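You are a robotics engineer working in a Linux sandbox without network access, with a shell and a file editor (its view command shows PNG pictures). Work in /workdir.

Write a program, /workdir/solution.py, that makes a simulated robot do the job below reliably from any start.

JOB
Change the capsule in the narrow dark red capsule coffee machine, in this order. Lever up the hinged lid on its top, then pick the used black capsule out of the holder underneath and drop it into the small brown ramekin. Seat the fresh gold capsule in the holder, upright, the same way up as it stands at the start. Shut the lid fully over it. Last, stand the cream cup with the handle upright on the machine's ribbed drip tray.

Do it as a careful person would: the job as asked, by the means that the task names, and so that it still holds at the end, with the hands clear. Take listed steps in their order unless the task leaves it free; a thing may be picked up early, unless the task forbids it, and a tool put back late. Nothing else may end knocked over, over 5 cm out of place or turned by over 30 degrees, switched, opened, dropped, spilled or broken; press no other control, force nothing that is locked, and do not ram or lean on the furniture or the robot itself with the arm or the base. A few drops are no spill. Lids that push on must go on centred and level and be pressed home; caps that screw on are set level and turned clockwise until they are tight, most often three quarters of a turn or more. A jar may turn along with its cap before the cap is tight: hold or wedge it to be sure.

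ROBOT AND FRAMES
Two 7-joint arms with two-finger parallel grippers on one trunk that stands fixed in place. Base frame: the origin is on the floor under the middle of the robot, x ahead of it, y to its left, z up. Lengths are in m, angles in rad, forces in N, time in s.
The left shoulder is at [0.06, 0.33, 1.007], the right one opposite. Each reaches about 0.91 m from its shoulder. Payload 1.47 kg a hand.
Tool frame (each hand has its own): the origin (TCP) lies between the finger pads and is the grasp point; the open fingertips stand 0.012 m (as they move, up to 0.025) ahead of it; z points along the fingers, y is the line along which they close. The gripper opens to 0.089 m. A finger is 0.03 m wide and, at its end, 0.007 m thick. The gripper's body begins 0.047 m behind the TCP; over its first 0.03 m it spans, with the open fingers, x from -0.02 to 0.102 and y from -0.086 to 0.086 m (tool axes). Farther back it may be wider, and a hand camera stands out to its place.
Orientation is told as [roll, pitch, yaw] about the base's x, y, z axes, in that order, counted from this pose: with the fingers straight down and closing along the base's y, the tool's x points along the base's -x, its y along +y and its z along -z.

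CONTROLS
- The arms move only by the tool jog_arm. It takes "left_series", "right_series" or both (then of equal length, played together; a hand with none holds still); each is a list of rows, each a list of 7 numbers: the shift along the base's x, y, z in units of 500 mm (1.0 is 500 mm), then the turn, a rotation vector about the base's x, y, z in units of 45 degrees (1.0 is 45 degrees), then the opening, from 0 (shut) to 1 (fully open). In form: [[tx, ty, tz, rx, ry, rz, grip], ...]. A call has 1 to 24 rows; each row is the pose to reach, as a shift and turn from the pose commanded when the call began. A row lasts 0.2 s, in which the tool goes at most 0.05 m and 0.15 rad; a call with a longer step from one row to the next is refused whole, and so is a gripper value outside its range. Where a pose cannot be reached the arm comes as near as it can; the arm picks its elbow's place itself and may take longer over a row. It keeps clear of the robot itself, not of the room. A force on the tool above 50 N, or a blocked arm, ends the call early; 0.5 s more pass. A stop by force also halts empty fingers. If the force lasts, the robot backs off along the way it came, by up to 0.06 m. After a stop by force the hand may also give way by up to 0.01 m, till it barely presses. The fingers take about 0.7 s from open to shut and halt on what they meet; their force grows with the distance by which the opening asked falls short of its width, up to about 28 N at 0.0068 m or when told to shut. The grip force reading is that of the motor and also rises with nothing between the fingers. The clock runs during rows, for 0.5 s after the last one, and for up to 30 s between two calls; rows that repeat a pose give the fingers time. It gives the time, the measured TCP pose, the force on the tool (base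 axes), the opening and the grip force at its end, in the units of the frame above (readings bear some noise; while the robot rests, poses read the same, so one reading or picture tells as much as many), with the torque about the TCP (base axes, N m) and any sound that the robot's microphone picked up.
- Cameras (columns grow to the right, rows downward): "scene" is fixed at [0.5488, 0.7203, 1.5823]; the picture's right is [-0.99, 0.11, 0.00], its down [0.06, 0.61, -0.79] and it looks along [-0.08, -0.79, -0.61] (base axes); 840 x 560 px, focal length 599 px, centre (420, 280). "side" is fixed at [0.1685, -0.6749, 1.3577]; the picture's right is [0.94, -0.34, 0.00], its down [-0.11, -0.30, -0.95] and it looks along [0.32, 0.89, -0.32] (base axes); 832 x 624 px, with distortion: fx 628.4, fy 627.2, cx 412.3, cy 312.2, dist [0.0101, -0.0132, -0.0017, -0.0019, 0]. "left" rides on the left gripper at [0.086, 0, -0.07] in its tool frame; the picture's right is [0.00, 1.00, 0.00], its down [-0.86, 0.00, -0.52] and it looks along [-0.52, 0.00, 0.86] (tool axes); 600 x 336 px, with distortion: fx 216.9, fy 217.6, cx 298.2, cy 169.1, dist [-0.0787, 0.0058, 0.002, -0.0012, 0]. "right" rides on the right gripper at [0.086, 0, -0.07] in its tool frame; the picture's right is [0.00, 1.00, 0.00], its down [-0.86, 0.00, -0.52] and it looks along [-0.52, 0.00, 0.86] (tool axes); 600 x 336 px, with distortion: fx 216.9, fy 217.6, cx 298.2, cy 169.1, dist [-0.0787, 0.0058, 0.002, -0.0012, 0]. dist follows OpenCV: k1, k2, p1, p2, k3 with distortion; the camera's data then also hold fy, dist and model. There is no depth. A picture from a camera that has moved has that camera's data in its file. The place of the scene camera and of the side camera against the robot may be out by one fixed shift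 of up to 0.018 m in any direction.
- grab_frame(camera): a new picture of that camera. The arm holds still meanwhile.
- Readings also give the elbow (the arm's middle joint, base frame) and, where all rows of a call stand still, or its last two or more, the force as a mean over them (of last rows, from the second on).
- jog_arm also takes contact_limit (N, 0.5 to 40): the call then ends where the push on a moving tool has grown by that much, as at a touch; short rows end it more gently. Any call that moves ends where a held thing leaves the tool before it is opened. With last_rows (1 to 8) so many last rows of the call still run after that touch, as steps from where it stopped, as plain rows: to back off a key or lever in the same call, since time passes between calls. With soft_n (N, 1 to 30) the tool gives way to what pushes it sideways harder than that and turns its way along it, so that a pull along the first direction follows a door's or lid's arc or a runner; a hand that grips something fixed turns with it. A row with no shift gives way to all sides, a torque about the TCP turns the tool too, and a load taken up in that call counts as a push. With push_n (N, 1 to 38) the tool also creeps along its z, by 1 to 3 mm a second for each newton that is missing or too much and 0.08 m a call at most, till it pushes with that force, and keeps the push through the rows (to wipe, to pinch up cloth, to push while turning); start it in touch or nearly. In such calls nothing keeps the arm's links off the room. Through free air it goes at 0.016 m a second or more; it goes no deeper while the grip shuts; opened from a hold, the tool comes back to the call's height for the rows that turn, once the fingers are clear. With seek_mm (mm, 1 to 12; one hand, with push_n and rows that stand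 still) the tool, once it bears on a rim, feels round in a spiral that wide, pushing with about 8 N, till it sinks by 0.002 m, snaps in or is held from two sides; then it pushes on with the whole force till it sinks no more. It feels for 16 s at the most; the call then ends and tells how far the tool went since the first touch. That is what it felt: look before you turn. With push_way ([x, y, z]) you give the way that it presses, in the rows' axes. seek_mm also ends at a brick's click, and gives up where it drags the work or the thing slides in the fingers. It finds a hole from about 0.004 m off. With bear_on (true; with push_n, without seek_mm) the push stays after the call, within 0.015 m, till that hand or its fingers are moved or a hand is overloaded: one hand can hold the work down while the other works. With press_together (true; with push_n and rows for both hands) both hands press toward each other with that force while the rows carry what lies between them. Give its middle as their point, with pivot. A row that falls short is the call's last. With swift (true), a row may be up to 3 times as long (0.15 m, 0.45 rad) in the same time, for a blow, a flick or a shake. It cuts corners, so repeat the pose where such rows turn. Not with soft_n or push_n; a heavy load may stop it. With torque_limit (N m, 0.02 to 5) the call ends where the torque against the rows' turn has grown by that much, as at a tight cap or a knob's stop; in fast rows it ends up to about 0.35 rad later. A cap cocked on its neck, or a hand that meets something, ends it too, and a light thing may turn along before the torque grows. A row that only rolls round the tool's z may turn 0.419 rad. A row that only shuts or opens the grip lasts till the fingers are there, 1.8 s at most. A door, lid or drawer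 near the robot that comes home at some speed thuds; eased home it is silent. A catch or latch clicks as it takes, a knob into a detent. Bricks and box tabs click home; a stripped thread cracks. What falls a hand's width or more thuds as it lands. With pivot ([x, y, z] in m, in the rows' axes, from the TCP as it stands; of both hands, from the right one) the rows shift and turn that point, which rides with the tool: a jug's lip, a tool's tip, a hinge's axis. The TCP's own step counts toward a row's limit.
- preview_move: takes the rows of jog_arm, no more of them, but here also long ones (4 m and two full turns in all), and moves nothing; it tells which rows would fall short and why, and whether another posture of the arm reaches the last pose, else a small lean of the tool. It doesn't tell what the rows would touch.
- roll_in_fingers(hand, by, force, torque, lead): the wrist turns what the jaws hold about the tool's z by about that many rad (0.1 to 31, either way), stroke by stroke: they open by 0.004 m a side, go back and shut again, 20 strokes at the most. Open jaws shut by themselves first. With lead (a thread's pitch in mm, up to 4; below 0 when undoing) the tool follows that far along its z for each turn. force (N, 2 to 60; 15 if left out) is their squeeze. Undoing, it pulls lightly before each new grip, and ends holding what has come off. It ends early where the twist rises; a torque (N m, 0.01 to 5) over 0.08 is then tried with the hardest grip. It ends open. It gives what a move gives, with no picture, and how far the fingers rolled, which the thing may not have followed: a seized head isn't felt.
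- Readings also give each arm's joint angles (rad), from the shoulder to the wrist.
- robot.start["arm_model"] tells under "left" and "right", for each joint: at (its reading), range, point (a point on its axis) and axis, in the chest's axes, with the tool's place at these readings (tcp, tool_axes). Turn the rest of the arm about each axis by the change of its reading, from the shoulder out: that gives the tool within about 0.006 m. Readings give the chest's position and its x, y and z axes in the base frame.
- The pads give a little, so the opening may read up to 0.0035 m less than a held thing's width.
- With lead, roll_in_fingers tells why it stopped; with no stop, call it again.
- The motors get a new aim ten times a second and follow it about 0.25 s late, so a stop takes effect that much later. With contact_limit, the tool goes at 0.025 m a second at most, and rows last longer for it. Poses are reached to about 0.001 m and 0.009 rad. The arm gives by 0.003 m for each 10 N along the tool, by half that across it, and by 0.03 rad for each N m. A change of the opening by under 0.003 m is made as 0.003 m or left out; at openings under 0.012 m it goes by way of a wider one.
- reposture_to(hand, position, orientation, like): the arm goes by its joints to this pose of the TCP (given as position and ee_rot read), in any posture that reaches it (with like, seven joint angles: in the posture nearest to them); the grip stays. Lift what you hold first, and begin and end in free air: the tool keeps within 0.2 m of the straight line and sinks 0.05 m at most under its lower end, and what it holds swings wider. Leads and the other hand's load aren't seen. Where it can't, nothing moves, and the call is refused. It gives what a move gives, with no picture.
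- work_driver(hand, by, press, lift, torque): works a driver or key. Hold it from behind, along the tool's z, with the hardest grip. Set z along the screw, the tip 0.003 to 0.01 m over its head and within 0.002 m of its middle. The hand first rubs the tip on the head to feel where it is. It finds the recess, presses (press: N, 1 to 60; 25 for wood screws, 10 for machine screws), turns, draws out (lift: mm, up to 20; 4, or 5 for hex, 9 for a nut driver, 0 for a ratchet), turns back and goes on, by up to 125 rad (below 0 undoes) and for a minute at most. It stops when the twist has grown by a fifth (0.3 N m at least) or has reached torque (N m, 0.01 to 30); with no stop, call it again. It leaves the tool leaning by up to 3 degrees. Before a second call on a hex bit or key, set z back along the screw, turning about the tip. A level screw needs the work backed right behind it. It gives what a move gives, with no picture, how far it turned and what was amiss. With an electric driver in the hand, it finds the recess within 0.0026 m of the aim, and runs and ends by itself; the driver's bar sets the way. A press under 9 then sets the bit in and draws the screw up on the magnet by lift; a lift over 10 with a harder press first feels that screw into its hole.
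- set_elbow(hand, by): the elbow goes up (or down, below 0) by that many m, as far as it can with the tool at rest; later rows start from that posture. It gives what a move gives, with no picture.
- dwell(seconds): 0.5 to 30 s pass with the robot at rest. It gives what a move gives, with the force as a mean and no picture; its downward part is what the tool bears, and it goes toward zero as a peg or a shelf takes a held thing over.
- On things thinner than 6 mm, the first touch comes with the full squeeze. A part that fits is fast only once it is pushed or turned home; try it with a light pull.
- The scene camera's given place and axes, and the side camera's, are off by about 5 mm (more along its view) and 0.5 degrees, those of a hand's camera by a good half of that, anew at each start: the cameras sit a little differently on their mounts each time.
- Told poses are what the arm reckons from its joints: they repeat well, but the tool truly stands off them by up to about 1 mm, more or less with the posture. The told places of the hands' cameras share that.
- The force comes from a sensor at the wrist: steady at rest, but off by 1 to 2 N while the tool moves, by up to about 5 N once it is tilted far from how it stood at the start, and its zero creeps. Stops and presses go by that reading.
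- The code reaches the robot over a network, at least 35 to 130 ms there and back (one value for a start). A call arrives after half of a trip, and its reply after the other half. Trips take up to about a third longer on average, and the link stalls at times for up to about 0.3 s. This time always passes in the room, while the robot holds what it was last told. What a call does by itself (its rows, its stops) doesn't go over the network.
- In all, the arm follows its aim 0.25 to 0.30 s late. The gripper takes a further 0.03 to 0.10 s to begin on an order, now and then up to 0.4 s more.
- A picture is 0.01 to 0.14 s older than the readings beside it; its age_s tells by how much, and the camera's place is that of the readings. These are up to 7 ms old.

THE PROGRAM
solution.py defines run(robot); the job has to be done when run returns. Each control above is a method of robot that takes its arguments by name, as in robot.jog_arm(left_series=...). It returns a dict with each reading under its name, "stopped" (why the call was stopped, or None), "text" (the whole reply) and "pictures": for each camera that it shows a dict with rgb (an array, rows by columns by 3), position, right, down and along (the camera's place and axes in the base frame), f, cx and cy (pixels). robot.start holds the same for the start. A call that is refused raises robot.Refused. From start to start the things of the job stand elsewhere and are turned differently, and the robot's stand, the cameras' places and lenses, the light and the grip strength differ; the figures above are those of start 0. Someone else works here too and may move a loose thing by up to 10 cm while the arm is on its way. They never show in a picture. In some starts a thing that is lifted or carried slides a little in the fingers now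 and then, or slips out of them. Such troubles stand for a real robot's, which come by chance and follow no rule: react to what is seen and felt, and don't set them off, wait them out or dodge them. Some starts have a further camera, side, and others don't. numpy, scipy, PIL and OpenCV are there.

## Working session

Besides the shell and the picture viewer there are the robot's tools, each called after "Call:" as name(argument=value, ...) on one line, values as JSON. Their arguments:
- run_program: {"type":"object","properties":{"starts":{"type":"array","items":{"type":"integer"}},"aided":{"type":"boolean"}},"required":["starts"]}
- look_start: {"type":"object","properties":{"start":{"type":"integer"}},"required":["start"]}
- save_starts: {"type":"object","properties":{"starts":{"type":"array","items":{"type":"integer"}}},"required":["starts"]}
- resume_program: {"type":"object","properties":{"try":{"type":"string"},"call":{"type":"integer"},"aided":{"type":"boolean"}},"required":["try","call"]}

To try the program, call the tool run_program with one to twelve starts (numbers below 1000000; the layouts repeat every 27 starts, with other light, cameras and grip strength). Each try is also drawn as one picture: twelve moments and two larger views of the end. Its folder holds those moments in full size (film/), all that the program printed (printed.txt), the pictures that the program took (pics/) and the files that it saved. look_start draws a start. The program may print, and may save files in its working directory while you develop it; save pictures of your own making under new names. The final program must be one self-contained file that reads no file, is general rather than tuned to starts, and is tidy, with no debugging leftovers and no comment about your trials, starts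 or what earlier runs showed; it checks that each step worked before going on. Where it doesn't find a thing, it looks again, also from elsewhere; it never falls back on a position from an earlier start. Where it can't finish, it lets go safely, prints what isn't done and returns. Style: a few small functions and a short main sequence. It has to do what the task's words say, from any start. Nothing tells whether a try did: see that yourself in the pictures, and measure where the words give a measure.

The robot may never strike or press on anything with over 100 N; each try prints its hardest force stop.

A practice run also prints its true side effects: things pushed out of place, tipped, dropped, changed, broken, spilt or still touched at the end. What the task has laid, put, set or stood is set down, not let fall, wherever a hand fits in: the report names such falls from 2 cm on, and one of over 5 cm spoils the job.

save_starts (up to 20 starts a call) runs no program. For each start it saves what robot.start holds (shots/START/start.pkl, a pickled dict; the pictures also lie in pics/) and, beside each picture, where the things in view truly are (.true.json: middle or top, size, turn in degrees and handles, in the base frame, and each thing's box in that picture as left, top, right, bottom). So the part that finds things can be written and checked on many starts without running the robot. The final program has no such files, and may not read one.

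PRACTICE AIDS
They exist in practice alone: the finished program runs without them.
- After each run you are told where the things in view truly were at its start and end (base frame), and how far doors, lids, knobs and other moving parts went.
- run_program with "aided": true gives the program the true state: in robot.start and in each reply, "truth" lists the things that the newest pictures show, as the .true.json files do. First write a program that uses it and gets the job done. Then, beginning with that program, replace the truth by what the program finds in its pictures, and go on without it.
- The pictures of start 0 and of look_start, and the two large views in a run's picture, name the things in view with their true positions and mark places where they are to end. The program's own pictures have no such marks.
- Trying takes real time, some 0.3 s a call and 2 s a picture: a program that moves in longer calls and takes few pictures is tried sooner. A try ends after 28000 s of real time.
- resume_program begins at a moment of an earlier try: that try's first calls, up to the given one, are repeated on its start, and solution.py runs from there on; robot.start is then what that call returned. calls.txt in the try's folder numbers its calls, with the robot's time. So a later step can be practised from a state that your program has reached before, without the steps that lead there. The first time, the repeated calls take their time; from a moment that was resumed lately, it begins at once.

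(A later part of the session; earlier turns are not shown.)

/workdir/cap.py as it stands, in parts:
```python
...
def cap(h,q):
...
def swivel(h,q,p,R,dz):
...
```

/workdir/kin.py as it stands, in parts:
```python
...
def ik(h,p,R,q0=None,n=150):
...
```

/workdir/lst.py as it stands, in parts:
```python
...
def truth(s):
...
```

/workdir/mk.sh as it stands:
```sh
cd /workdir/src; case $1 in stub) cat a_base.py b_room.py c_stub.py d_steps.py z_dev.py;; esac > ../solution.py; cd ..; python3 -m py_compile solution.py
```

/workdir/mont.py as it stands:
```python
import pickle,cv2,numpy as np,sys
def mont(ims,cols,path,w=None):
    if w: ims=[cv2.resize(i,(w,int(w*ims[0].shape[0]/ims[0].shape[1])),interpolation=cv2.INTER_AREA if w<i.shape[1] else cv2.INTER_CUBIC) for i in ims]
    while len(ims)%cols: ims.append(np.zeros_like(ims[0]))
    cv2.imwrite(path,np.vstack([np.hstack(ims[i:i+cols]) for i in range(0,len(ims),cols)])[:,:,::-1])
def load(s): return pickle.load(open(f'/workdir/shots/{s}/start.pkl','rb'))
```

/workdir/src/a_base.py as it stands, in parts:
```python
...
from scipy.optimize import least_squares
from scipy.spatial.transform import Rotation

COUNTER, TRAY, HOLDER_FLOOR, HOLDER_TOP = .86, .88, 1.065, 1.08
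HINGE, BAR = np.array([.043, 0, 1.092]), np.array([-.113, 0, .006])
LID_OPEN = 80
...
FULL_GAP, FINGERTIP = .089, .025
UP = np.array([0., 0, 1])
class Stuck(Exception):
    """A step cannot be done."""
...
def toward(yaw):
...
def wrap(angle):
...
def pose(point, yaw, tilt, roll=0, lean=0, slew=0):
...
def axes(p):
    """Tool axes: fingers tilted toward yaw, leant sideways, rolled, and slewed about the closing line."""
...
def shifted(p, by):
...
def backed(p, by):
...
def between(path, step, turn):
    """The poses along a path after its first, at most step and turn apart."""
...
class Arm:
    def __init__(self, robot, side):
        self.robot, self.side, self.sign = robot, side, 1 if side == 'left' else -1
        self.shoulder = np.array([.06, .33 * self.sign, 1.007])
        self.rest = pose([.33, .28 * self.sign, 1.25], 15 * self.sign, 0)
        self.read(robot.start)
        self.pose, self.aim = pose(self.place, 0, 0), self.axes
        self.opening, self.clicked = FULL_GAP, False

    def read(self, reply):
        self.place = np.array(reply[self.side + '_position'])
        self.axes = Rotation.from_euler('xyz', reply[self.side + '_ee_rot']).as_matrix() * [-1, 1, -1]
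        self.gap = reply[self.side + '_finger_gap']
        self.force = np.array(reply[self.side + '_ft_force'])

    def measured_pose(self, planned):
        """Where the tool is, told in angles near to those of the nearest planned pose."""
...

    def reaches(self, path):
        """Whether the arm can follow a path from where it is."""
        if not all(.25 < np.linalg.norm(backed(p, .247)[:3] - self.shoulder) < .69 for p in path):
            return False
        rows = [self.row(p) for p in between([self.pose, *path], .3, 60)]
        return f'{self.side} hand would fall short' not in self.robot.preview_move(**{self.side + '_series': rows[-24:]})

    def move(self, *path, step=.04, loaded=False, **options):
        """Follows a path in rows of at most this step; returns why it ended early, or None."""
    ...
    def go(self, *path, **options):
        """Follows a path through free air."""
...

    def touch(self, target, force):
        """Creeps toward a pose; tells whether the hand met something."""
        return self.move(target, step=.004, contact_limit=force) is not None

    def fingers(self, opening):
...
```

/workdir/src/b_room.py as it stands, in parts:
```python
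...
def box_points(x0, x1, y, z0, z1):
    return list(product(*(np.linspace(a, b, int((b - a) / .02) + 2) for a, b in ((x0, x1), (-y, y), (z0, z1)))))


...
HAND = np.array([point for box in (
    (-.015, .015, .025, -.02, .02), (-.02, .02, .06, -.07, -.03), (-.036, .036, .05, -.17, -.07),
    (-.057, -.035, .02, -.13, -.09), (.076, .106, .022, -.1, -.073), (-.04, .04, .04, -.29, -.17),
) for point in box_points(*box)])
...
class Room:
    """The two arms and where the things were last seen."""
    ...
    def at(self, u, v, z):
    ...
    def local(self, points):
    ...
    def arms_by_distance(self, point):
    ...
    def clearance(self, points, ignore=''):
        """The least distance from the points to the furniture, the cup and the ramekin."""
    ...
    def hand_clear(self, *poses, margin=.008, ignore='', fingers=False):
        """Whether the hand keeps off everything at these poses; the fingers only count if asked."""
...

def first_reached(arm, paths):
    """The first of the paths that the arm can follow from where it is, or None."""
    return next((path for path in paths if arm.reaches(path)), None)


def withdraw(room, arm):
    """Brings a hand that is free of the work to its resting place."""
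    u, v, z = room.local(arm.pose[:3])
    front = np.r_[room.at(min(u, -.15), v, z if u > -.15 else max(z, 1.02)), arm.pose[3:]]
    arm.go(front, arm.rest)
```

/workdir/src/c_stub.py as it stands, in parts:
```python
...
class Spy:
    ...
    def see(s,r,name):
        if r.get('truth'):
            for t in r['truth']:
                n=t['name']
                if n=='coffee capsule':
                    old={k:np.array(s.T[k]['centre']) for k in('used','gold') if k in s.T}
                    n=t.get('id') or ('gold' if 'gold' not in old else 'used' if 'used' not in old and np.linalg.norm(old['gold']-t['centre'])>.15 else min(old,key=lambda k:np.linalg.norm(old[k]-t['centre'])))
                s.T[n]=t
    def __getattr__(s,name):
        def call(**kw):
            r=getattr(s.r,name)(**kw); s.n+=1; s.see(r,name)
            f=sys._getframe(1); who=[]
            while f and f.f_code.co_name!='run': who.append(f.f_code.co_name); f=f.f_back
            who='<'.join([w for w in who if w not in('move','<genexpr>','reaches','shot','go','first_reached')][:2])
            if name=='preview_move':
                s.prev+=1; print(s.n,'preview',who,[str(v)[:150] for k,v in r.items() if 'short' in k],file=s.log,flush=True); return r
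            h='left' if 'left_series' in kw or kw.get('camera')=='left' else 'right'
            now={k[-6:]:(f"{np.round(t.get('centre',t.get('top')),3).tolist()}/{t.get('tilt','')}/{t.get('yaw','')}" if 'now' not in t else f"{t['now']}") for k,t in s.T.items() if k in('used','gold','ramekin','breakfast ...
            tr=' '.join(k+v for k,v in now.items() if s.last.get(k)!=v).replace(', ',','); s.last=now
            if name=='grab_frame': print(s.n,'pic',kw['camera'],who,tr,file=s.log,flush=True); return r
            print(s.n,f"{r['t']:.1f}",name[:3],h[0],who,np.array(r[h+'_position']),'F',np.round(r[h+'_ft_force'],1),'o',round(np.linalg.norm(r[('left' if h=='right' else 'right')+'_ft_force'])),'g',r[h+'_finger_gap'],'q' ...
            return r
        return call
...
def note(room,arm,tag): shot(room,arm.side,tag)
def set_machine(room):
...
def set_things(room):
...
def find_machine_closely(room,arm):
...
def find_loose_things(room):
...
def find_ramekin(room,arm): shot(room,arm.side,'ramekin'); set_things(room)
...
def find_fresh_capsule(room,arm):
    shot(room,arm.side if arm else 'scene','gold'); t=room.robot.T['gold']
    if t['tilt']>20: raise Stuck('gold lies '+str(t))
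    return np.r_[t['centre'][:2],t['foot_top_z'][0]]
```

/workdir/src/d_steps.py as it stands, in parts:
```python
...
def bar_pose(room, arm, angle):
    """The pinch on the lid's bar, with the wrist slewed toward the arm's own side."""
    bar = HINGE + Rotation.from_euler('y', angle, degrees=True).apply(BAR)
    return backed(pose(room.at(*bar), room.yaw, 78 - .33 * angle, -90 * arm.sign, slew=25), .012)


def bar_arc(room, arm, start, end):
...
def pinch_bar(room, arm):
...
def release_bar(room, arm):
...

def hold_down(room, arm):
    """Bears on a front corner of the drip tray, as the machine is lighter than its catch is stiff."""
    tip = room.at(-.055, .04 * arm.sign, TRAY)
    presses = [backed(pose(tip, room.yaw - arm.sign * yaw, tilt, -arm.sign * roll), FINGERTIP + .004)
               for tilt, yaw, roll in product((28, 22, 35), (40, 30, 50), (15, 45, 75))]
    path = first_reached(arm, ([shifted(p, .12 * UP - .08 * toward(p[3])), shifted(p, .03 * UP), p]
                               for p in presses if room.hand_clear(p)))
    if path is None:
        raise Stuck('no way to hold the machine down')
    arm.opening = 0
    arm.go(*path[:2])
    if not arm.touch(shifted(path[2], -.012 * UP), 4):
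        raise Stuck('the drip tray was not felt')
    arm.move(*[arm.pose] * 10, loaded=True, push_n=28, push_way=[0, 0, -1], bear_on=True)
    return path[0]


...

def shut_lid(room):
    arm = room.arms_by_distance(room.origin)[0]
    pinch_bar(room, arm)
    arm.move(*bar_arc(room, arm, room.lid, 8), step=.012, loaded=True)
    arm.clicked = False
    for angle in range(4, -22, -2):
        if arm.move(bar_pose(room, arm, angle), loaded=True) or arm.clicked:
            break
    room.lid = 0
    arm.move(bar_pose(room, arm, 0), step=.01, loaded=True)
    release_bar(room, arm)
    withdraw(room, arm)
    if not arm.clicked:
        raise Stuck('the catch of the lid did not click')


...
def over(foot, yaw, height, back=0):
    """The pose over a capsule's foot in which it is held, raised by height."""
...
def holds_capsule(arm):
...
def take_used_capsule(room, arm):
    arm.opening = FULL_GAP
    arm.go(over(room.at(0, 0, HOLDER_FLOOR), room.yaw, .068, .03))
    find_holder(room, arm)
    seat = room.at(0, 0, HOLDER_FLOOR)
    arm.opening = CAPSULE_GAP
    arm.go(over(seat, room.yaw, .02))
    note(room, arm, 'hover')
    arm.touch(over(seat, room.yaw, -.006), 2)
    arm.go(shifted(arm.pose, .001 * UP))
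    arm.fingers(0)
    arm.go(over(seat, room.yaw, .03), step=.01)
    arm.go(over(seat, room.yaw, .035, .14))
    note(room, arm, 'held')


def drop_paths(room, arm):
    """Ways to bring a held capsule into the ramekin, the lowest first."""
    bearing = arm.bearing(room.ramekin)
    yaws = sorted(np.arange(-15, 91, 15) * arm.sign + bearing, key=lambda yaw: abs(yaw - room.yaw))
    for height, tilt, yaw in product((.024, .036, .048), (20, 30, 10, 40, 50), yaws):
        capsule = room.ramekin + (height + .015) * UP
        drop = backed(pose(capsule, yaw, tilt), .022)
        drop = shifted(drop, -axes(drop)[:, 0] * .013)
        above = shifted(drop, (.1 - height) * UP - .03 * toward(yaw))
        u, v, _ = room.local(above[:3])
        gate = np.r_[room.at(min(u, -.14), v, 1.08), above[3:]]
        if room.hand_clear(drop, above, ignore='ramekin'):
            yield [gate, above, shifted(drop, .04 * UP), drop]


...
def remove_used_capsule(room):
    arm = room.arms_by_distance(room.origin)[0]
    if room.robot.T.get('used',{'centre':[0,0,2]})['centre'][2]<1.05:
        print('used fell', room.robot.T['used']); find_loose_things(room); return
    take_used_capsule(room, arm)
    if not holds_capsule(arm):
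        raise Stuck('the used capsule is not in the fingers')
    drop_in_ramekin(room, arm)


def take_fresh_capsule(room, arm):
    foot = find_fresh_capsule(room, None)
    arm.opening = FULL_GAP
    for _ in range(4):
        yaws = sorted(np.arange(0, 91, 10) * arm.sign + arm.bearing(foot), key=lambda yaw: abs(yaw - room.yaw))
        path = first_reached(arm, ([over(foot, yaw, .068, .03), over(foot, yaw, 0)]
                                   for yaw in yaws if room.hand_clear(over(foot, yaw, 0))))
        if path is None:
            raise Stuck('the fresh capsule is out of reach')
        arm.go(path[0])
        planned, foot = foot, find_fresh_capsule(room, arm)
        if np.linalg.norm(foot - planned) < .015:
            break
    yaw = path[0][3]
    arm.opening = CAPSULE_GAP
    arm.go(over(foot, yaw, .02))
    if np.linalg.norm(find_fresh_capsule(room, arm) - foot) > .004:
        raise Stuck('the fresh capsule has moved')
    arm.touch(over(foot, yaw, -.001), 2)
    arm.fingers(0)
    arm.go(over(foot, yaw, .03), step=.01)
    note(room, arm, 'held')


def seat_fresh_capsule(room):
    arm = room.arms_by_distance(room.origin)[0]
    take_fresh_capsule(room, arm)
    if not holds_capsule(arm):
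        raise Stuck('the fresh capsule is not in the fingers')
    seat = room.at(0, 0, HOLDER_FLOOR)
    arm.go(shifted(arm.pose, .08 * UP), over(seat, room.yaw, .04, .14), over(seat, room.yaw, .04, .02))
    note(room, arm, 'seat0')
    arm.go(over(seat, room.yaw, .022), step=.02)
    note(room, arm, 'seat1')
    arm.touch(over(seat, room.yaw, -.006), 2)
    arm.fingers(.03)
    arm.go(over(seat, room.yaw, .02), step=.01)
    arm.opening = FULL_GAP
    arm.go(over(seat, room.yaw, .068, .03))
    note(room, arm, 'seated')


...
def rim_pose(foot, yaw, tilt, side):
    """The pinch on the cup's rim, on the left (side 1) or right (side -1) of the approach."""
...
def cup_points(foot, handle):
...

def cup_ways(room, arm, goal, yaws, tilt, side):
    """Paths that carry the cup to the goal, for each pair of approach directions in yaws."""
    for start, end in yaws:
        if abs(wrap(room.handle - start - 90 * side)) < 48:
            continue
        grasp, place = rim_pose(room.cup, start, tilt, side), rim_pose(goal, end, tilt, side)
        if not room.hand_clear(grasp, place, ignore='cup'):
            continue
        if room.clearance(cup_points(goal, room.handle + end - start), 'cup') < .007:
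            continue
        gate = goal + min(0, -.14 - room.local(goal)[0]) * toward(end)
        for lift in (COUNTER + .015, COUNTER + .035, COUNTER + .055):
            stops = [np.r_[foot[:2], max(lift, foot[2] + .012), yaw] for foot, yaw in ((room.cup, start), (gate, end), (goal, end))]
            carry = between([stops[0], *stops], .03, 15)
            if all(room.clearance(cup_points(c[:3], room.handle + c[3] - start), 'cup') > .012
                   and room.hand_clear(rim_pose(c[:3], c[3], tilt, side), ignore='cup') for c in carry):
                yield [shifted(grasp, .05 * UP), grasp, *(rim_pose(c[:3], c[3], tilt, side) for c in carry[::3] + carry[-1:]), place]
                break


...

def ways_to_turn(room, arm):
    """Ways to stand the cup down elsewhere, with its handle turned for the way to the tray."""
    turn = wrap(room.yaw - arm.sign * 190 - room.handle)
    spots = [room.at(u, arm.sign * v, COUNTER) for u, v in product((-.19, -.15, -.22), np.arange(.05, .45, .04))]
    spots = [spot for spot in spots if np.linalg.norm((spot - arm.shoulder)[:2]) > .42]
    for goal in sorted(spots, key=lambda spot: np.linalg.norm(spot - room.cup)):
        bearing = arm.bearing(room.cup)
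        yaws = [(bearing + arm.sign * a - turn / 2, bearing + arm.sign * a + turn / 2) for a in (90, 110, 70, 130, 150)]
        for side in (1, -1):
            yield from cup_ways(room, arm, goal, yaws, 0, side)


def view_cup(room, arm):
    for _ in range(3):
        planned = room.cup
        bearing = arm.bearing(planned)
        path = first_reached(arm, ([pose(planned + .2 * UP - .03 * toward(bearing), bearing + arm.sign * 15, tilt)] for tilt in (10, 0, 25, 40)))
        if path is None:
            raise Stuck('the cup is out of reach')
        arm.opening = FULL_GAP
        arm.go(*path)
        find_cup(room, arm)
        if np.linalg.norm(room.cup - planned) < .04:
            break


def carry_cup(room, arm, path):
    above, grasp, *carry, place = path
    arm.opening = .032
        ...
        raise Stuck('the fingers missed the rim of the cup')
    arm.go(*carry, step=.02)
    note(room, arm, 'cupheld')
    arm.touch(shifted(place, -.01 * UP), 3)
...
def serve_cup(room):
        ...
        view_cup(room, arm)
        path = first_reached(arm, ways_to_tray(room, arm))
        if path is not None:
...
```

```bash
cd /workdir && python3 - <<'EOF'
from cap import *
for hx,hy in[(.635,.14),(.685,.04),(.735,.04),(.735,.14)]:
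  for tilt,slew in[(90,10),(100,25),(100,15),(105,20)]:
    p=backed(pose(np.array([hx,hy,0])+HINGE+BAR,0,tilt,-90,slew=slew),.012); out=[]
    q0,e=kin.ik('left',p[:3],axes(p),[.4,.1,0,2.2,0,-.9,-1.4])
    for side in(-.12,-.06,0,.06,.12):
        q=swivel('left',q0,p[:3],axes(p),side)
        if q is None: out.append('-'); continue
        c=cap('left',q); out.append(f"{side} q6={q[5]:.1f} ez={c[2][2]:.2f} {c[0]:.0f}(J{c[1]})")
    print(hx,hy,tilt,slew,' | '.join(out))
from a_base import toward
for tilt,slew in[(78,25),(90,25),(100,25),(90,40)]:
    b=HINGE+BAR; p=backed(pose(np.array([.619,-.421,b[2]])+b[0]*toward(-45),-45,tilt,90,slew=slew),.012)
    q,e=kin.ik('right',p[:3],axes(p),[.4,-.1,0,2.2,0,-.9,1.4]);print(tilt,slew,q,e,cap('right',q))
EOF
```

```text
0.635 0.14 90 10 -0.12 q6=-1.0 ez=1.27 40(J4) | -0.06 q6=-1.1 ez=1.29 38(J4) | 0 q6=-1.2 ez=1.30 38(J4) | 0.06 q6=-1.3 ez=1.28 41(J4) | 0.12 q6=-1.4 ez=1.25 50(J4)
0.635 0.14 100 25 -0.12 q6=-1.5 ez=1.25 55(J4) | -0.06 q6=-1.4 ez=1.27 47(J4) | 0 q6=-1.4 ez=1.28 45(J4) | 0.06 q6=-1.4 ez=1.28 45(J4) | 0.12 q6=-1.3 ez=1.26 50(J4)
0.635 0.14 100 15 -0.12 q6=-1.4 ez=1.26 51(J4) | -0.06 q6=-1.4 ez=1.28 46(J4) | 0 q6=-1.4 ez=1.28 45(J4) | 0.06 q6=-1.5 ez=1.27 48(J4) | 0.12 q6=-1.5 ez=1.24 56(J4)
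0.635 0.14 105 20 -0.12 q6=-1.5 ez=1.24 58(J4) | -0.06 q6=-1.5 ez=1.26 51(J4) | 0 q6=-1.5 ez=1.27 49(J4) | 0.06 q6=-1.5 ez=1.26 51(J4) | 0.12 q6=-1.5 ez=1.24 58(J4)
0.685 0.04 90 10 -0.12 q6=-0.9 ez=1.25 38(J4) | -0.06 q6=-1.0 ez=1.27 35(J4) | 0 q6=-1.2 ez=1.26 36(J4) | 0.06 q6=-1.3 ez=1.24 43(J4) | 0.12 q6=-1.4 ez=1.19 48(J3)
0.685 0.04 100 25 -0.12 q6=-1.2 ez=1.23 46(J4) | -0.06 q6=-1.3 ez=1.25 39(J4) | 0 q6=-1.3 ez=1.26 37(J4) | 0.06 q6=-1.3 ez=1.25 40(J4) | 0.12 q6=-1.3 ez=1.22 49(J4)
0.685 0.04 100 15 -0.12 q6=-1.2 ez=1.23 44(J4) | -0.06 q6=-1.3 ez=1.25 39(J4) | 0 q6=-1.3 ez=1.25 39(J4) | 0.06 q6=-1.4 ez=1.23 45(J4) | 0.12 q6=-1.5 ez=1.19 53(J3)
0.685 0.04 105 20 -0.12 q6=-1.3 ez=1.22 48(J4) | -0.06 q6=-1.4 ez=1.24 42(J4) | 0 q6=-1.4 ez=1.24 41(J4) | 0.06 q6=-1.4 ez=1.23 45(J4) | 0.12 q6=-1.5 ez=1.19 58(J4)
0.735 0.04 90 10 -0.12 q6=-0.8 ez=1.24 35(J4) | -0.06 q6=-1.0 ez=1.25 32(J4) | 0 q6=-1.1 ez=1.25 33(J4) | 0.06 q6=-1.2 ez=1.22 40(J4) | 0.12 q6=-1.4 ez=1.17 41(J3)
0.735 0.04 100 25 -0.12 q6=-1.2 ez=1.20 46(J4) | -0.06 q6=-1.2 ez=1.23 36(J4) | 0 q6=-1.2 ez=1.24 34(J4) | 0.06 q6=-1.2 ez=1.23 36(J4) | 0.12 q6=-1.2 ez=1.20 46(J4)
0.735 0.04 100 15 -0.12 q6=-1.1 ez=1.21 42(J4) | -0.06 q6=-1.2 ez=1.23 35(J4) | 0 q6=-1.2 ez=1.23 35(J2) | 0.06 q6=-1.3 ez=1.21 41(J4) | 0.12 q6=-1.4 ez=1.17 46(J3)
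0.735 0.04 105 20 -0.12 q6=-1.2 ez=1.19 46(J4) | -0.06 q6=-1.3 ez=1.22 38(J4) | 0 q6=-1.3 ez=1.22 34(J2) | 0.06 q6=-1.3 ez=1.21 40(J2) | 0.12 q6=-1.3 ez=1.17 50(J3)
0.735 0.14 90 10 -0.12 q6=-1.0 ez=1.25 37(J4) | -0.06 q6=-1.0 ez=1.27 33(J4) | 0 q6=-1.0 ez=1.27 32(J4) | 0.06 q6=-1.1 ez=1.26 36(J4) | 0.12 q6=-1.2 ez=1.22 47(J4)
0.735 0.14 100 25 -0.12 q6=-1.4 ez=1.20 54(J4) | -0.06 q6=-1.3 ez=1.24 41(J4) | 0 q6=-1.3 ez=1.25 37(J4) | 0.06 q6=-1.2 ez=1.25 38(J4) | 0.12 q6=-1.2 ez=1.23 44(J4)
0.735 0.14 100 15 -0.12 q6=-1.2 ez=1.22 46(J4) | -0.06 q6=-1.3 ez=1.24 39(J4) | 0 q6=-1.3 ez=1.25 37(J4) | 0.06 q6=-1.3 ez=1.24 40(J4) | 0.12 q6=-1.3 ez=1.21 49(J4)
0.735 0.14 105 20 -0.12 q6=-1.4 ez=1.20 53(J4) | -0.06 q6=-1.4 ez=1.23 43(J4) | 0 q6=-1.4 ez=1.24 39(J4) | 0.06 q6=-1.4 ez=1.23 41(J4) | 0.12 q6=-1.3 ez=1.21 49(J4)
78 25 [-0.04 -0.43  0.01  2.49 -2.31  0.41  0.94] 0.00016305139568356872 (np.float64(20.222795959757917), 4, array([-0.02, -0.33,  1.29]))
90 25 [-1.57 -1.21  1.28  2.76 -0.2  -0.87 -0.3 ] 0.00013403922070984438 (np.float64(31.613373844544434), 3, array([ 0.11, -0.06,  1.12]))
100 25 [-1.02  1.43  1.71  2.53  0.04 -1.66  3.05] 0.08029741537028659 (np.float64(29.450766598326148), 3, array([ 0.25, -0.55,  1.06]))
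90 40 [-0.7  -0.05  0.61  2.76  0.   -1.15 -1.54] 1.9008275323651093e-05 (np.float64(36.70502606412403), 4, array([ 0.1 , -0.32,  1.3 ]))
```

```bash
cd /workdir && sed -n '84,130p' runs/012_start12/log.txt | grep -v "fingers<\|pic " | cut -c1-215
```

```text
86 preview view_cup<serve_cup []
87 129.9 jog r view_cup<serve_cup [ 0.4392 -0.1252  1.0596] F [-0.4  0.6  0. ] o 0 g 0.0888 q [ 0.6 -0.3 -0.1  2.1 -0.1  1.1 -2.8]   
89 preview serve_cup []
90 133.0 jog r carry_cup<serve_cup [ 0.4888 -0.0727  0.985 ] F [-0.2  0.4 -0.1] o 0 g 0.0316 q [ 0.6  0.2 -0.   1.8 -0.   1.3 -2. ]   
92 136.3 jog r touch<carry_cup [ 0.4891 -0.0719  0.9351] F [-0.3  0.5 -0.2] o 0 g 0.0316 q [ 0.6  0.2 -0.   1.9 -0.1  1.2 -2. ]   
94 140.0 jog r carry_cup<serve_cup [ 0.512  -0.1319  0.9496] F [-0.1  0.6 -1.6] o 0 g 0.0072 q [ 0.5  0.2 -0.1  1.9  0.1  1.2 -1.2]   st cup[0.452,-0.131,0.91]/2/-173.0
96 141.9 jog r touch<carry_cup [ 0.5113 -0.1317  0.9379] F [-0.3  0.4 -1.8] o 0 g 0.0072 q [ 0.5  0.2 -0.1  1.9  0.1  1.2 -1.2] STOP 5 (right hand): touch  st cup[0.451,-0.131,0.899]/2/-173.0
98 144.2 jog r serve_cup [ 0.5203 -0.1317  1.0175] F [-0.3  0.5 -0.1] o 0 g 0.0256 q [ 0.5  0.2 -0.1  1.7  0.1  1.4 -1.2]   
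100 preview view_cup<serve_cup []
101 148.3 jog r view_cup<serve_cup [ 0.444  -0.1418  1.0594] F [-0.2  0.4 -0.4] o 0 g 0.0884 q [ 0.6 -0.3 -0.1  2.1 -0.1  1.2 -2.8]   
103 preview serve_cup []
104 152.1 jog r carry_cup<serve_cup [ 0.512  -0.11    0.9849] F [0.  0.5 0. ] o 1 g 0.0316 q [ 0.5  0.2 -0.1  1.7  0.   1.3 -1.6]   
106 155.5 jog r touch<carry_cup [ 0.5121 -0.11    0.9346] F [-0.2  0.5 -0.1] o 1 g 0.0316 q [ 0.5  0.2 -0.1  1.8  0.   1.2 -1.6]   
108 157.8 jog r carry_cup<serve_cup [ 0.5057 -0.1087  0.9495] F [-0.1  0.6 -2.1] o 1 g 0.0048 q [ 0.5  0.2 -0.   1.8  0.   1.2 -1.6]   st cup[0.451,-0.132,0.91]/3/-170.0
110 159.7 jog r touch<carry_cup [ 0.5062 -0.1091  0.9375] F [-0.3  0.5 -1.7] o 1 g 0.0048 q [ 0.5  0.2 -0.   1.8  0.   1.2 -1.6] STOP 6 (right hand): touch  st cup[0.451,-0.132,0.899]/2/-170.0
112 162.5 jog r serve_cup [ 0.5144 -0.1041  1.0168] F [-0.1  0.3 -0.2] o 1 g 0.026 q [ 0.5  0.2 -0.   1.6  0.   1.4 -1.6]   
114 preview view_cup<serve_cup []
115 166.0 jog r view_cup<serve_cup [ 0.4436 -0.1402  1.0602] F [-0.3  0.5 -0.1] o 1 g 0.0888 q [ 0.5 -0.3 -0.1  2.1 -0.1  1.1 -2.8]   
117 preview serve_cup []
118 169.7 jog r carry_cup<serve_cup [ 0.5112 -0.1077  0.9848] F [-0.2  0.6 -0.1] o 0 g 0.0316 q [ 0.5  0.2 -0.   1.7  0.   1.3 -1.6]   
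120 173.0 jog r touch<carry_cup [ 0.5114 -0.1079  0.9354] F [-0.3  0.5 -0.2] o 1 g 0.0316 q [ 0.5  0.2  0.   1.8  0.   1.2 -1.6]   
122 175.3 jog r carry_cup<serve_cup [ 0.5061 -0.1103  0.9501] F [ 0.1  0.4 -2.2] o 1 g 0.0052 q [ 0.5  0.2  0.   1.8  0.   1.2 -1.6]   st cup[0.451,-0.133,0.91]/3/-170.0
124 177.2 jog r touch<carry_cup [ 0.5063 -0.1104  0.938 ] F [-0.3  0.4 -1.3] o 0 g 0.0052 q [ 0.4  0.2  0.   1.8  0.   1.2 -1.6] STOP 6 (right hand): touch  st cup[0.451,-0.133,0.899]/2/-170.0
126 179.5 jog r serve_cup [ 0.5145 -0.1052  1.0177] F [ 0.   0.1 -0.5] o 1 g 0.026 q [ 0.4  0.2  0.   1.6 -0.   1.4 -1.6]   
129 182.1 jog r let_go [ 0.5197 -0.1031  1.0676] F [-0.2  0.4 -0.3] o 0 g 0.036 q [ 0.4  0.2  0.   1.4 -0.   1.6 -1.6]   
130 184.6 jog r withdraw<let_go [ 0.3296 -0.2795  1.2498] F [ 0.1  0.5 -0.9] o 1 g 0.036 q [ 0.4 -0.5 -0.1  1.6 -0.1  2.  -2.6]   
```

```bash
cd /workdir
python3 - <<'EOF'
s=open('src/a_base.py').read()
s=s.replace('''        self.read(robot.start)
''','''        self.rest_joints = [.55 + .18 * self.sign, -.5, -.2 - .1 * self.sign, 1.64, -.1, 2., -2.55]
        self.read(robot.start)
''')
s=s.replace("""        self.force = np.array(reply[self.side + '_ft_force'])
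""","""        self.force = np.array(reply[self.side + '_ft_force'])
        self.joints = np.array(reply[self.side + '_joint angles'])
""")
s=s.replace('''    def touch(self, target''','''    def unwind(self):
        """Goes to the resting place by the joints, which undoes a twisted posture."""
        self.read(self.robot.reposture_to(hand=self.side, position=self.rest[:3].tolist(), like=self.rest_joints,
                                          orientation=[0, 0, float(np.radians(self.rest[3]))]))
        self.pose, self.aim = self.rest, axes(self.rest)

    def touch(self, target''')
open('src/a_base.py','w').write(s)

s=open('src/b_room.py').read()
s=s.replace("""    arm.go(front, arm.rest)
""","""    arm.move(front)
    if arm.reaches([arm.rest]):
        arm.move(arm.rest)
    else:
        arm.move(np.r_[arm.rest[:2] + .3 * (front[:2] - arm.rest[:2]), max(z, 1.15), front[3:]])
    if np.abs(arm.joints - arm.rest_joints).max() > .8 or np.linalg.norm(arm.place - arm.rest[:3]) > .01:
        arm.unwind()
""")
s=s.replace("int((b - a) / .02) + 2","int((b - a) / .03) + 2")
s=s.replace('''def first_reached''','''def hands_apart(one, other):
    a, b = (p[:3] + HAND @ axes(p).T for p in (one, other))
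    return cdist(a, b).min()


def first_reached''')
open('src/b_room.py','w').write(s)
s=open('src/a_base.py').read()
s=s.replace("from scipy.spatial.transform","from scipy.spatial.distance import cdist\nfrom scipy.spatial.transform")
open('src/a_base.py','w').write(s)

s=open('src/d_steps.py').read()
s=s.replace("78 - .33 * angle","93 - .51 * angle")
a=s.index("def hold_down"); b=s.index("def shut_lid")
s=s[:a]+'''def hold_down(room, arm, lifter):
    """Bears on a front corner of the drip tray, as the machine is lighter than its catch is stiff."""
    tip = room.at(-.055, .04 * arm.sign, TRAY)
    angles = [*product((28, 22, 35), (40, 30, 50), (15, 45, 75)), *product((55, 50), (10, 25, 40), (90, 120))]
    presses = [backed(pose(tip, room.yaw - arm.sign * yaw, tilt, -arm.sign * roll), FINGERTIP + .004)
               for tilt, yaw, roll in angles]
    path = first_reached(arm, ([shifted(p, .1 * UP - .09 * toward(p[3])), shifted(p, .025 * UP), p] for p in presses
                               if room.hand_clear(p, margin=.005) and hands_apart(p, bar_pose(room, lifter, 0)) > .015))
    if path is None:
        raise Stuck('no way to hold the machine down')
    arm.opening = 0
    arm.go(*path[:2])
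    if not arm.touch(shifted(path[2], -.015 * UP), 4):
        raise Stuck('the drip tray was not felt')
    arm.move(*[arm.pose] * 10, loaded=True, push_n=28, push_way=[0, 0, -1], bear_on=True)
    return path[0]


def release_catch(room, arm):
    """Pulls the pinched bar up until the lid follows; a lower elbow lets the arm pull harder."""
    shut, pinch = arm.place[2], arm.pose
    for _ in range(3):
        for _ in range(14):
            pull = .005 * UP + .0003 * arm.force * [1, 1, 0]
            stopped = arm.move(shifted(arm.pose, pull), loaded=True)
            if arm.place[2] > shut + .014 and arm.gap > .004:
                room.lid = np.degrees(np.arcsin((arm.place[2] - shut) / -BAR[0]))
                return
            if stopped or arm.force[2] < -45 or arm.gap < .004:
                break
        arm.move(pinch, step=.01, loaded=True)
        room.robot.set_elbow(hand=arm.side, by=-.025)
    raise Stuck('the catch of the lid does not give')


def open_lid(room):
    lifter, holder = room.arms_by_distance(room.origin)
    find_loose_things(room)
    find_machine_closely(room, lifter)
    withdraw(room, lifter)
    way_back = hold_down(room, holder, lifter)
    pinch_bar(room, lifter)
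    release_catch(room, lifter)
    lifter.move(*bar_arc(room, lifter, room.lid + 3, LID_OPEN), step=.015, loaded=True)
    room.lid = LID_OPEN
    release_bar(room, lifter)
    holder.move(shifted(holder.pose, .04 * UP), step=.008)
    holder.go(way_back)
    withdraw(room, holder)


'''+s[b:]
# low carrying of capsules
s=s.replace("""    arm.go(over(seat, room.yaw, .03), step=.01)
    arm.go(over(seat, room.yaw, .035, .14))
    note(room, arm, 'held')
""","""    if not holds_capsule(arm):
        raise Stuck('the fingers missed the used capsule')
    arm.go(over(seat, room.yaw, .012), over(seat, room.yaw, .028), over(seat, room.yaw, .028, .095), step=.025)
""")
a=s.index("def drop_paths"); b=s.index("def take_fresh_capsule")
s=s[:a]+'''def low_way(room, arm, start, end):
    """The stops of the lowest straight way between two poses on which a held capsule touches nothing."""
    for height in np.arange(.945, 1.06, .015):
        stops = [np.r_[p[:2], height, p[3:]] for p in (start, end)]
        way = between([stops[0], *stops], .03, 15)
        if room.hand_clear(*way, margin=.012) and room.clearance(np.array(way)[:, :3] - .03 * UP) > .028:
            return stops
    return None


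def drop_paths(room, arm):
    """Ways to bring a held capsule into the ramekin, the lowest first."""
    bearing = arm.bearing(room.ramekin)
    yaws = sorted(np.arange(-15, 91, 15) * arm.sign + bearing, key=lambda yaw: abs(yaw - room.yaw))
    for height, tilt, yaw in product((.024, .036, .048), (20, 30, 10, 40, 50), yaws):
        drop = backed(pose(room.ramekin + (height + .015) * UP, yaw, tilt), .022)
        drop = shifted(drop, -axes(drop)[:, 0] * .013)
        if not room.hand_clear(drop, ignore='ramekin'):
            continue
        u, v, _ = room.local(drop[:3])
        gate = np.r_[room.at(min(u, -.1), v, 0), drop[3:]]
        way = low_way(room, arm, arm.pose, gate)
        if way:
            yield [*way, np.r_[drop[:2], way[1][2], drop[3:]], drop]


def drop_in_ramekin(room, arm):
    for _ in range(4):
        path = first_reached(arm, drop_paths(room, arm))
        if path is None:
            raise Stuck('the ramekin is out of reach')
        planned = room.ramekin
        arm.go(*path[:-1])
        find_ramekin(room, arm)
        if np.linalg.norm(room.ramekin - planned) < .01:
            break
        arm.go(path[1])
    _, gate, above, drop = [shifted(p, room.ramekin - planned) for p in path]
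    arm.go(above)
    arm.touch(drop, 2)
    arm.fingers(.036)
    arm.go(shifted(above, .03 * UP), step=.02)
    note(room, arm, 'dropped')
    arm.go(shifted(gate, .05 * UP))


def remove_used_capsule(room):
    arm = room.arms_by_distance(room.origin)[0]
    if room.robot.T.get('used',{'centre':[0,0,2]})['centre'][2]<1.05:
        find_loose_things(room); print('used fell', room.robot.T['used']['centre'], room.robot.T['used']['tilt']); return
    take_used_capsule(room, arm)
    drop_in_ramekin(room, arm)


'''+s[b:]
s=s.replace("""    arm.go(over(foot, yaw, .03), step=.01)
    note(room, arm, 'held')
""","")
a=s.index("    arm.go(shifted(arm.pose, .08 * UP), over(seat"); b=s.index("    arm.touch(over(seat, room.yaw, -.006), 2)\n    arm.fingers(.03)")
s=s[:a]+'''    front = over(seat, room.yaw, .03, .095)
    arm.go(shifted(arm.pose, .01 * UP), *low_way(room, arm, arm.pose, front), front, over(seat, room.yaw, .03))
    note(room, arm, 'seat1')
'''+s[b:]
a=s.index("def cup_ways"); b=s.index("def view_cup")
s=s[:a]+'''def cup_ways(room, arm, cup, goal, gates, yaws, tilt, side):
    """Paths that carry a cup (foot, handle direction) by one of the gates to the goal, the lowest first."""
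    foot, handle = cup
    ends = [(start, end) for start, end in yaws
            if abs(wrap(handle - start - 90 * side)) > 48
            and room.hand_clear(rim_pose(foot, start, tilt, side), rim_pose(goal, end, tilt, side), ignore='cup')
            and room.clearance(cup_points(goal, handle + end - start), 'cup') > .007]
    for lift, (start, end), gate in product(COUNTER + np.array([.015, .035, .055]), ends, gates):
        stops = [np.r_[foot[:2], max(lift, foot[2] + .012), start], np.r_[gate[:2], max(lift, goal[2] + .012), end],
                 np.r_[goal + .012 * UP, end]]
        carry = between([stops[0], *stops], .03, 20)
        hands = [rim_pose(c[:3], c[3], tilt, side) for c in carry]
        if all(room.clearance(cup_points(c[:3], handle + c[3] - start), 'cup') > .01
               and room.hand_clear(hand, ignore='cup') for c, hand in zip(carry, hands)):
            grasp = rim_pose(foot, start, tilt, side)
            yield [shifted(grasp, .045 * UP), grasp, *hands, rim_pose(goal, end, tilt, side)]


def ways_to_tray(room, arm, cup):
    goal = room.at(-.02, 0, TRAY)
    gates = [goal - .11 * toward(room.yaw - arm.sign * angle) for angle in (35, 65, 0, 90)]
    pairs = sorted(product(range(-60, 41, 10), (35, 25, 45, 15)), key=lambda pair: abs(pair[0]) + abs(pair[1] - 35))
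    yaws = [(room.yaw - arm.sign * start, room.yaw - arm.sign * end) for start, end in pairs]
    yaws = [(start, end) for start, end in yaws if arm.sign * (start - arm.bearing(cup[0])) > -15
            and arm.spans(rim_pose(cup[0], start, 50, -arm.sign))]
    return cup_ways(room, arm, cup, goal, gates, yaws, 50, -arm.sign)


def ways_to_stage(room, arm):
    """Ways to stand the cup down where, and so turned that, it can be taken on to the tray."""
    spots = [room.at(u, arm.sign * v, COUNTER) for u, v in product((-.19, -.15, -.22), np.arange(0, .45, .05))]
    spots = [spot for spot in spots if np.linalg.norm((spot - arm.shoulder)[:2]) > .43]
    turns = [wrap(room.yaw - arm.sign * angle - room.handle) for angle in (150, 195, 240)]
    for spot, turn in product(sorted(spots, key=lambda spot: np.linalg.norm(spot - room.cup)), sorted(turns, key=abs)):
        middles = arm.bearing(room.cup) + arm.sign * np.array([90, 110, 70, 130, 150])
        yaws = [(middle - turn / 2, middle + turn / 2) for middle in middles]
        for side in (1, -1):
            way = next(cup_ways(room, arm, (room.cup, room.handle), spot, [spot], yaws, 0, side), None)
            if way and next(ways_to_tray(room, arm, (spot, room.handle + turn)), None):
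                yield way


'''+s[b:]
s=s.replace("ways_to_tray(room, arm))","ways_to_tray(room, arm, (room.cup, room.handle)))").replace("ways_to_turn(room, arm)","ways_to_stage(room, arm)")
s=s.replace("    arm.go(*carry, step=.02)\n","    arm.go(*carry, step=.035)\n")
open('src/d_steps.py','w').write(s)
s=open('src/a_base.py').read()
s=s.replace('''    def reaches(self, path):
        """Whether the arm can follow a path from where it is."""
        if not all(.25 < np.linalg.norm(backed(p, .247)[:3] - self.shoulder) < .69 for p in path):
            return False
''','''    def spans(self, p):
        """Whether the wrist is neither too near to the shoulder nor too far from it."""
        return .25 < np.linalg.norm(backed(p, .247)[:3] - self.shoulder) < .69

    def reaches(self, path):
        """Whether the arm can follow a path from where it is."""
        if not all(map(self.spans, path)):
            return False
        path = path if len(path) < 12 else [*path[:2], *path[2:-1:len(path) // 8], path[-1]]
''')
open('src/a_base.py','w').write(s)
s=open('src/c_stub.py').read()
a=s.index("            for t in r['truth']:"); b=s.index("    def __getattr__")
s=s[:a]+'''            names=[t['name'] for t in r['truth']]
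            for i,t in enumerate(r['truth']):
                n=t['name']
                if n=='coffee capsule':
                    old={k:np.array(s.T[k]['centre']) for k in('used','gold') if k in s.T}
                    if 'gold' not in old: n='gold'
                    elif names.count(n)==2:
                        o=[u for u in r['truth'] if u['name']==n and u is not t][0]; d=lambda x,k:np.linalg.norm(old[k]-x['centre']) if k in old else 0
                        n='gold' if min(d(t,'gold'),d(o,'used') if 'used' in old else 9)<=min(d(o,'gold'),d(t,'used') if 'used' in old else 9) else 'used'
                    else: n='used' if 'used' not in old and np.linalg.norm(old['gold']-t['centre'])>.15 else min(old,key=lambda k:np.linalg.norm(old[k]-t['centre']))
                s.T[n]=t
'''+s[b:]
s=s.replace("h='left' if 'left_series' in kw or kw.get('camera')=='left' else 'right'","h='left' if 'left_series' in kw or kw.get('camera',kw.get('hand'))=='left' else 'right'").replace("raise Stuck('gold lies '+str(t))","raise Stuck(f\"gold lies {t['centre']} {t['tilt']}\")")
open('src/c_stub.py','w').write(s)
EOF
sh mk.sh stub
cat > plan_test.py <<'EOF'
import solution as S, numpy as np, time
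from lst import truth
from mont import load
class R:
    def __init__(s,k): s.start=load(k); s.T=truth(k); s.n=0
    def preview_move(s,**k): assert len(list(k.values())[0])<=24; s.n+=1; return {}
for k in range(27):
    r=R(k); room=S.Room(r); S.set_machine(room); S.set_things(room); t=time.time(); out=[k]
    lifter,holder=room.arms_by_distance(room.origin)
    holder.go=lambda *p,**k:out.append(p[0][3:6].round()); holder.touch=lambda *a:True; holder.move=lambda *a,**k:None
    try: S.hold_down(room,holder,lifter)
    except S.Stuck as e: out.append(str(e))
    lifter.pose=S.over(room.at(0,0,1.065),room.yaw,.028,.095)
    p=S.first_reached(lifter,S.drop_paths(room,lifter)); out.append(p and ('drop',p[1][2].round(3),p[-1][2:5].round(3)))
    g=np.r_[r.T['coffee capsule']['centre'][:2],.864]; w=S.low_way(room,lifter,S.over(g,room.yaw,0),lifter.pose); out.append(w and w[0][2].round(3))
    arm=room.arms_by_distance(room.cup)[0]; arm.pose=arm.rest
    p=S.first_reached(arm,S.ways_to_tray(room,arm,(room.cup,room.handle))); kind='direct'
    if not p: p=S.first_reached(arm,S.ways_to_stage(room,arm)); kind='stage'
    out.append(p and (kind,p[1][3].round(),p[-1][3].round(),round(max(q[2] for q in p[2:])-.935,3),room.local(p[-1][:3])[:2].round(2)))
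    print(*[str(o).replace('np.float64','').replace('array','') for o in out],round(time.time()-t,1))
EOF
python3 plan_test.py
```

```text
0 [40. 28. 15.] ('drop', (0.975), ([ 0.924, -4.76 , 20.   ])) 0.945 None 2.3
1 [40. 28. 15.] ('drop', (0.975), ([ 0.924,  1.148, 20.   ])) 0.945 None 0.8
2 [40. 28. 15.] ('drop', (0.975), ([ 0.924, -0.302, 20.   ])) 0.945 None 0.4
3 [40. 28. 15.] ('drop', (0.975), ([ 0.924,  3.461, 20.   ])) 0.945 None 2.5
4 [40. 28. 15.] ('drop', (0.975), ([ 0.924, -5.72 , 20.   ])) 0.945 None 0.4
5 [40. 28. 15.] ('drop', (0.975), ([ 0.924, -1.41 , 20.   ])) 0.945 None 0.4
6 [40. 28. 15.] ('drop', (0.975), ([ 0.924,  1.088, 20.   ])) 0.945 None 2.1
7 [40. 28. 15.] ('drop', (0.975), ([  0.925, -33.674,  30.   ])) 0.945 None 2.2
8 [40. 28. 15.] ('drop', (0.975), ([ 0.924, -2.463, 20.   ])) 0.945 None 0.4
9 [40. 28. 15.] ('drop', (0.975), ([ 0.924,  3.965, 20.   ])) 0.945 None 0.5
10 [40. 28. 15.] ('drop', (0.975), ([ 0.924,  5.404, 20.   ])) 0.945 None 1.6
11 [40. 28. 15.] ('drop', (0.975), ([ 0.924,  7.181, 20.   ])) 0.945 None 0.9
12 [40. 28. 15.] ('drop', (0.975), ([ 0.924,  4.309, 20.   ])) 0.945 None 2.1
13 [40. 28. 15.] ('drop', (0.975), ([ 0.924,  5.207, 20.   ])) 0.945 None 2.7
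14 [40. 28. 15.] ('drop', (0.975), ([ 0.924, -1.119, 20.   ])) 0.945 None 1.0
15 [40. 28. 15.] ('drop', (0.975), ([ 0.924, -5.976, 20.   ])) 0.945 None 0.6
16 [-70.  50. -90.] ('drop', (0.975), ([  0.924, -45.197,  20.   ])) 0.945 None 0.2
17 [40. 28. 15.] ('drop', (0.975), ([ 0.924, -0.32 , 20.   ])) 0.945 None 1.8
18 [40. 28. 15.] ('drop', (0.975), ([ 0.924,  7.437, 20.   ])) 0.945 None 1.1
19 [40. 28. 15.] ('drop', (0.975), ([ 0.924,  1.233, 20.   ])) 0.945 None 2.3
20 [40. 28. 15.] ('drop', (0.975), ([ 0.924, -6.947, 20.   ])) 0.945 None 2.1
21 [40. 28. 15.] ('drop', (0.975), ([ 0.924, -3.69 , 20.   ])) 0.945 None 1.4
22 [40. 28. 15.] ('drop', (0.975), ([ 0.924, -6.682, 20.   ])) 0.945 None 4.1
23 [40. 28. 15.] ('drop', (0.945), ([  0.925, -13.124,  30.   ])) 0.945 None 2.4
24 [40. 28. 15.] ('drop', (0.975), ([ 0.924, -2.559, 20.   ])) 0.945 None 0.9
25 [40. 28. 15.] ('drop', (0.975), ([ 0.924, -1.608, 20.   ])) 0.96 None 1.6
26 [40. 28. 15.] ('drop', (0.975), ([ 0.924, -7.179, 20.   ])) 0.945 None 1.8
```

```bash
cd /workdir && python3 - <<'EOF'
import solution as S, numpy as np
from lst import truth
from mont import load
class R:
    def __init__(s,k): s.start=load(k); s.T=truth(k)
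r=R(2); room=S.Room(r); S.set_machine(room); S.set_things(room)
for tilt in (50,55):
 for end in (15,25,35,45):
  for dz in (0,.012):
    p=S.rim_pose(room.at(-.02,0,.88+dz),end,tilt,1); H=S.HAND[S.HAND[:,2]<-.025]; P=p[:3]+H@S.axes(p).T
    d=np.array([room.clearance(q[None],'cup') for q in P]); i=d.argmin(); print(tilt,end,dz,d[i].round(4),H[i],room.local(P[i]))
EOF
```

```text
50 15 0 0.0057 [-0.02 -0.06 -0.05] [-0.0497 -0.017   1.0094]
50 15 0.012 0.0013 [-0.02 -0.06 -0.03] [-0.0345 -0.0146  1.0087]
50 25 0 0.0024 [-0.02 -0.06 -0.05] [-0.0463 -0.0219  1.0094]
50 25 0.012 0.0013 [-0.02 -0.06 -0.03] [-0.0318 -0.0169  1.0087]
50 35 0 0.0006 [-0.02 -0.06 -0.05] [-0.0421 -0.0262  1.0094]
50 35 0.012 0.0 [-0.02 -0.06 -0.05] [-0.0421 -0.0262  1.0214]
50 45 0 0.0006 [-0.02 -0.06 -0.05] [-0.0372 -0.0296  1.0094]
50 45 0.012 0.0 [-0.02 -0.06 -0.05] [-0.0372 -0.0296  1.0214]
55 15 0 0.0105 [-0.02 -0.06 -0.05] [-0.054  -0.0185  1.007 ]
55 15 0.012 0.0023 [-0.02 -0.06 -0.03] [-0.0379 -0.0156  1.0077]
55 25 0 0.007 [-0.02 -0.06 -0.05] [-0.0503 -0.0241  1.007 ]
55 25 0.012 0.0023 [-0.02 -0.06 -0.03] [-0.0349 -0.0185  1.0077]
55 35 0 0.0034 [-0.02 -0.06 -0.05] [-0.0457 -0.029   1.007 ]
55 35 0.012 0.0017 [-0.02 -0.06 -0.05] [-0.0457 -0.029   1.019 ]
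55 45 0 0.003 [-0.02 -0.06 -0.05] [-0.0402 -0.033   1.007 ]
55 45 0.012 0.0 [-0.02 -0.06 -0.05] [-0.0402 -0.033   1.019 ]
```

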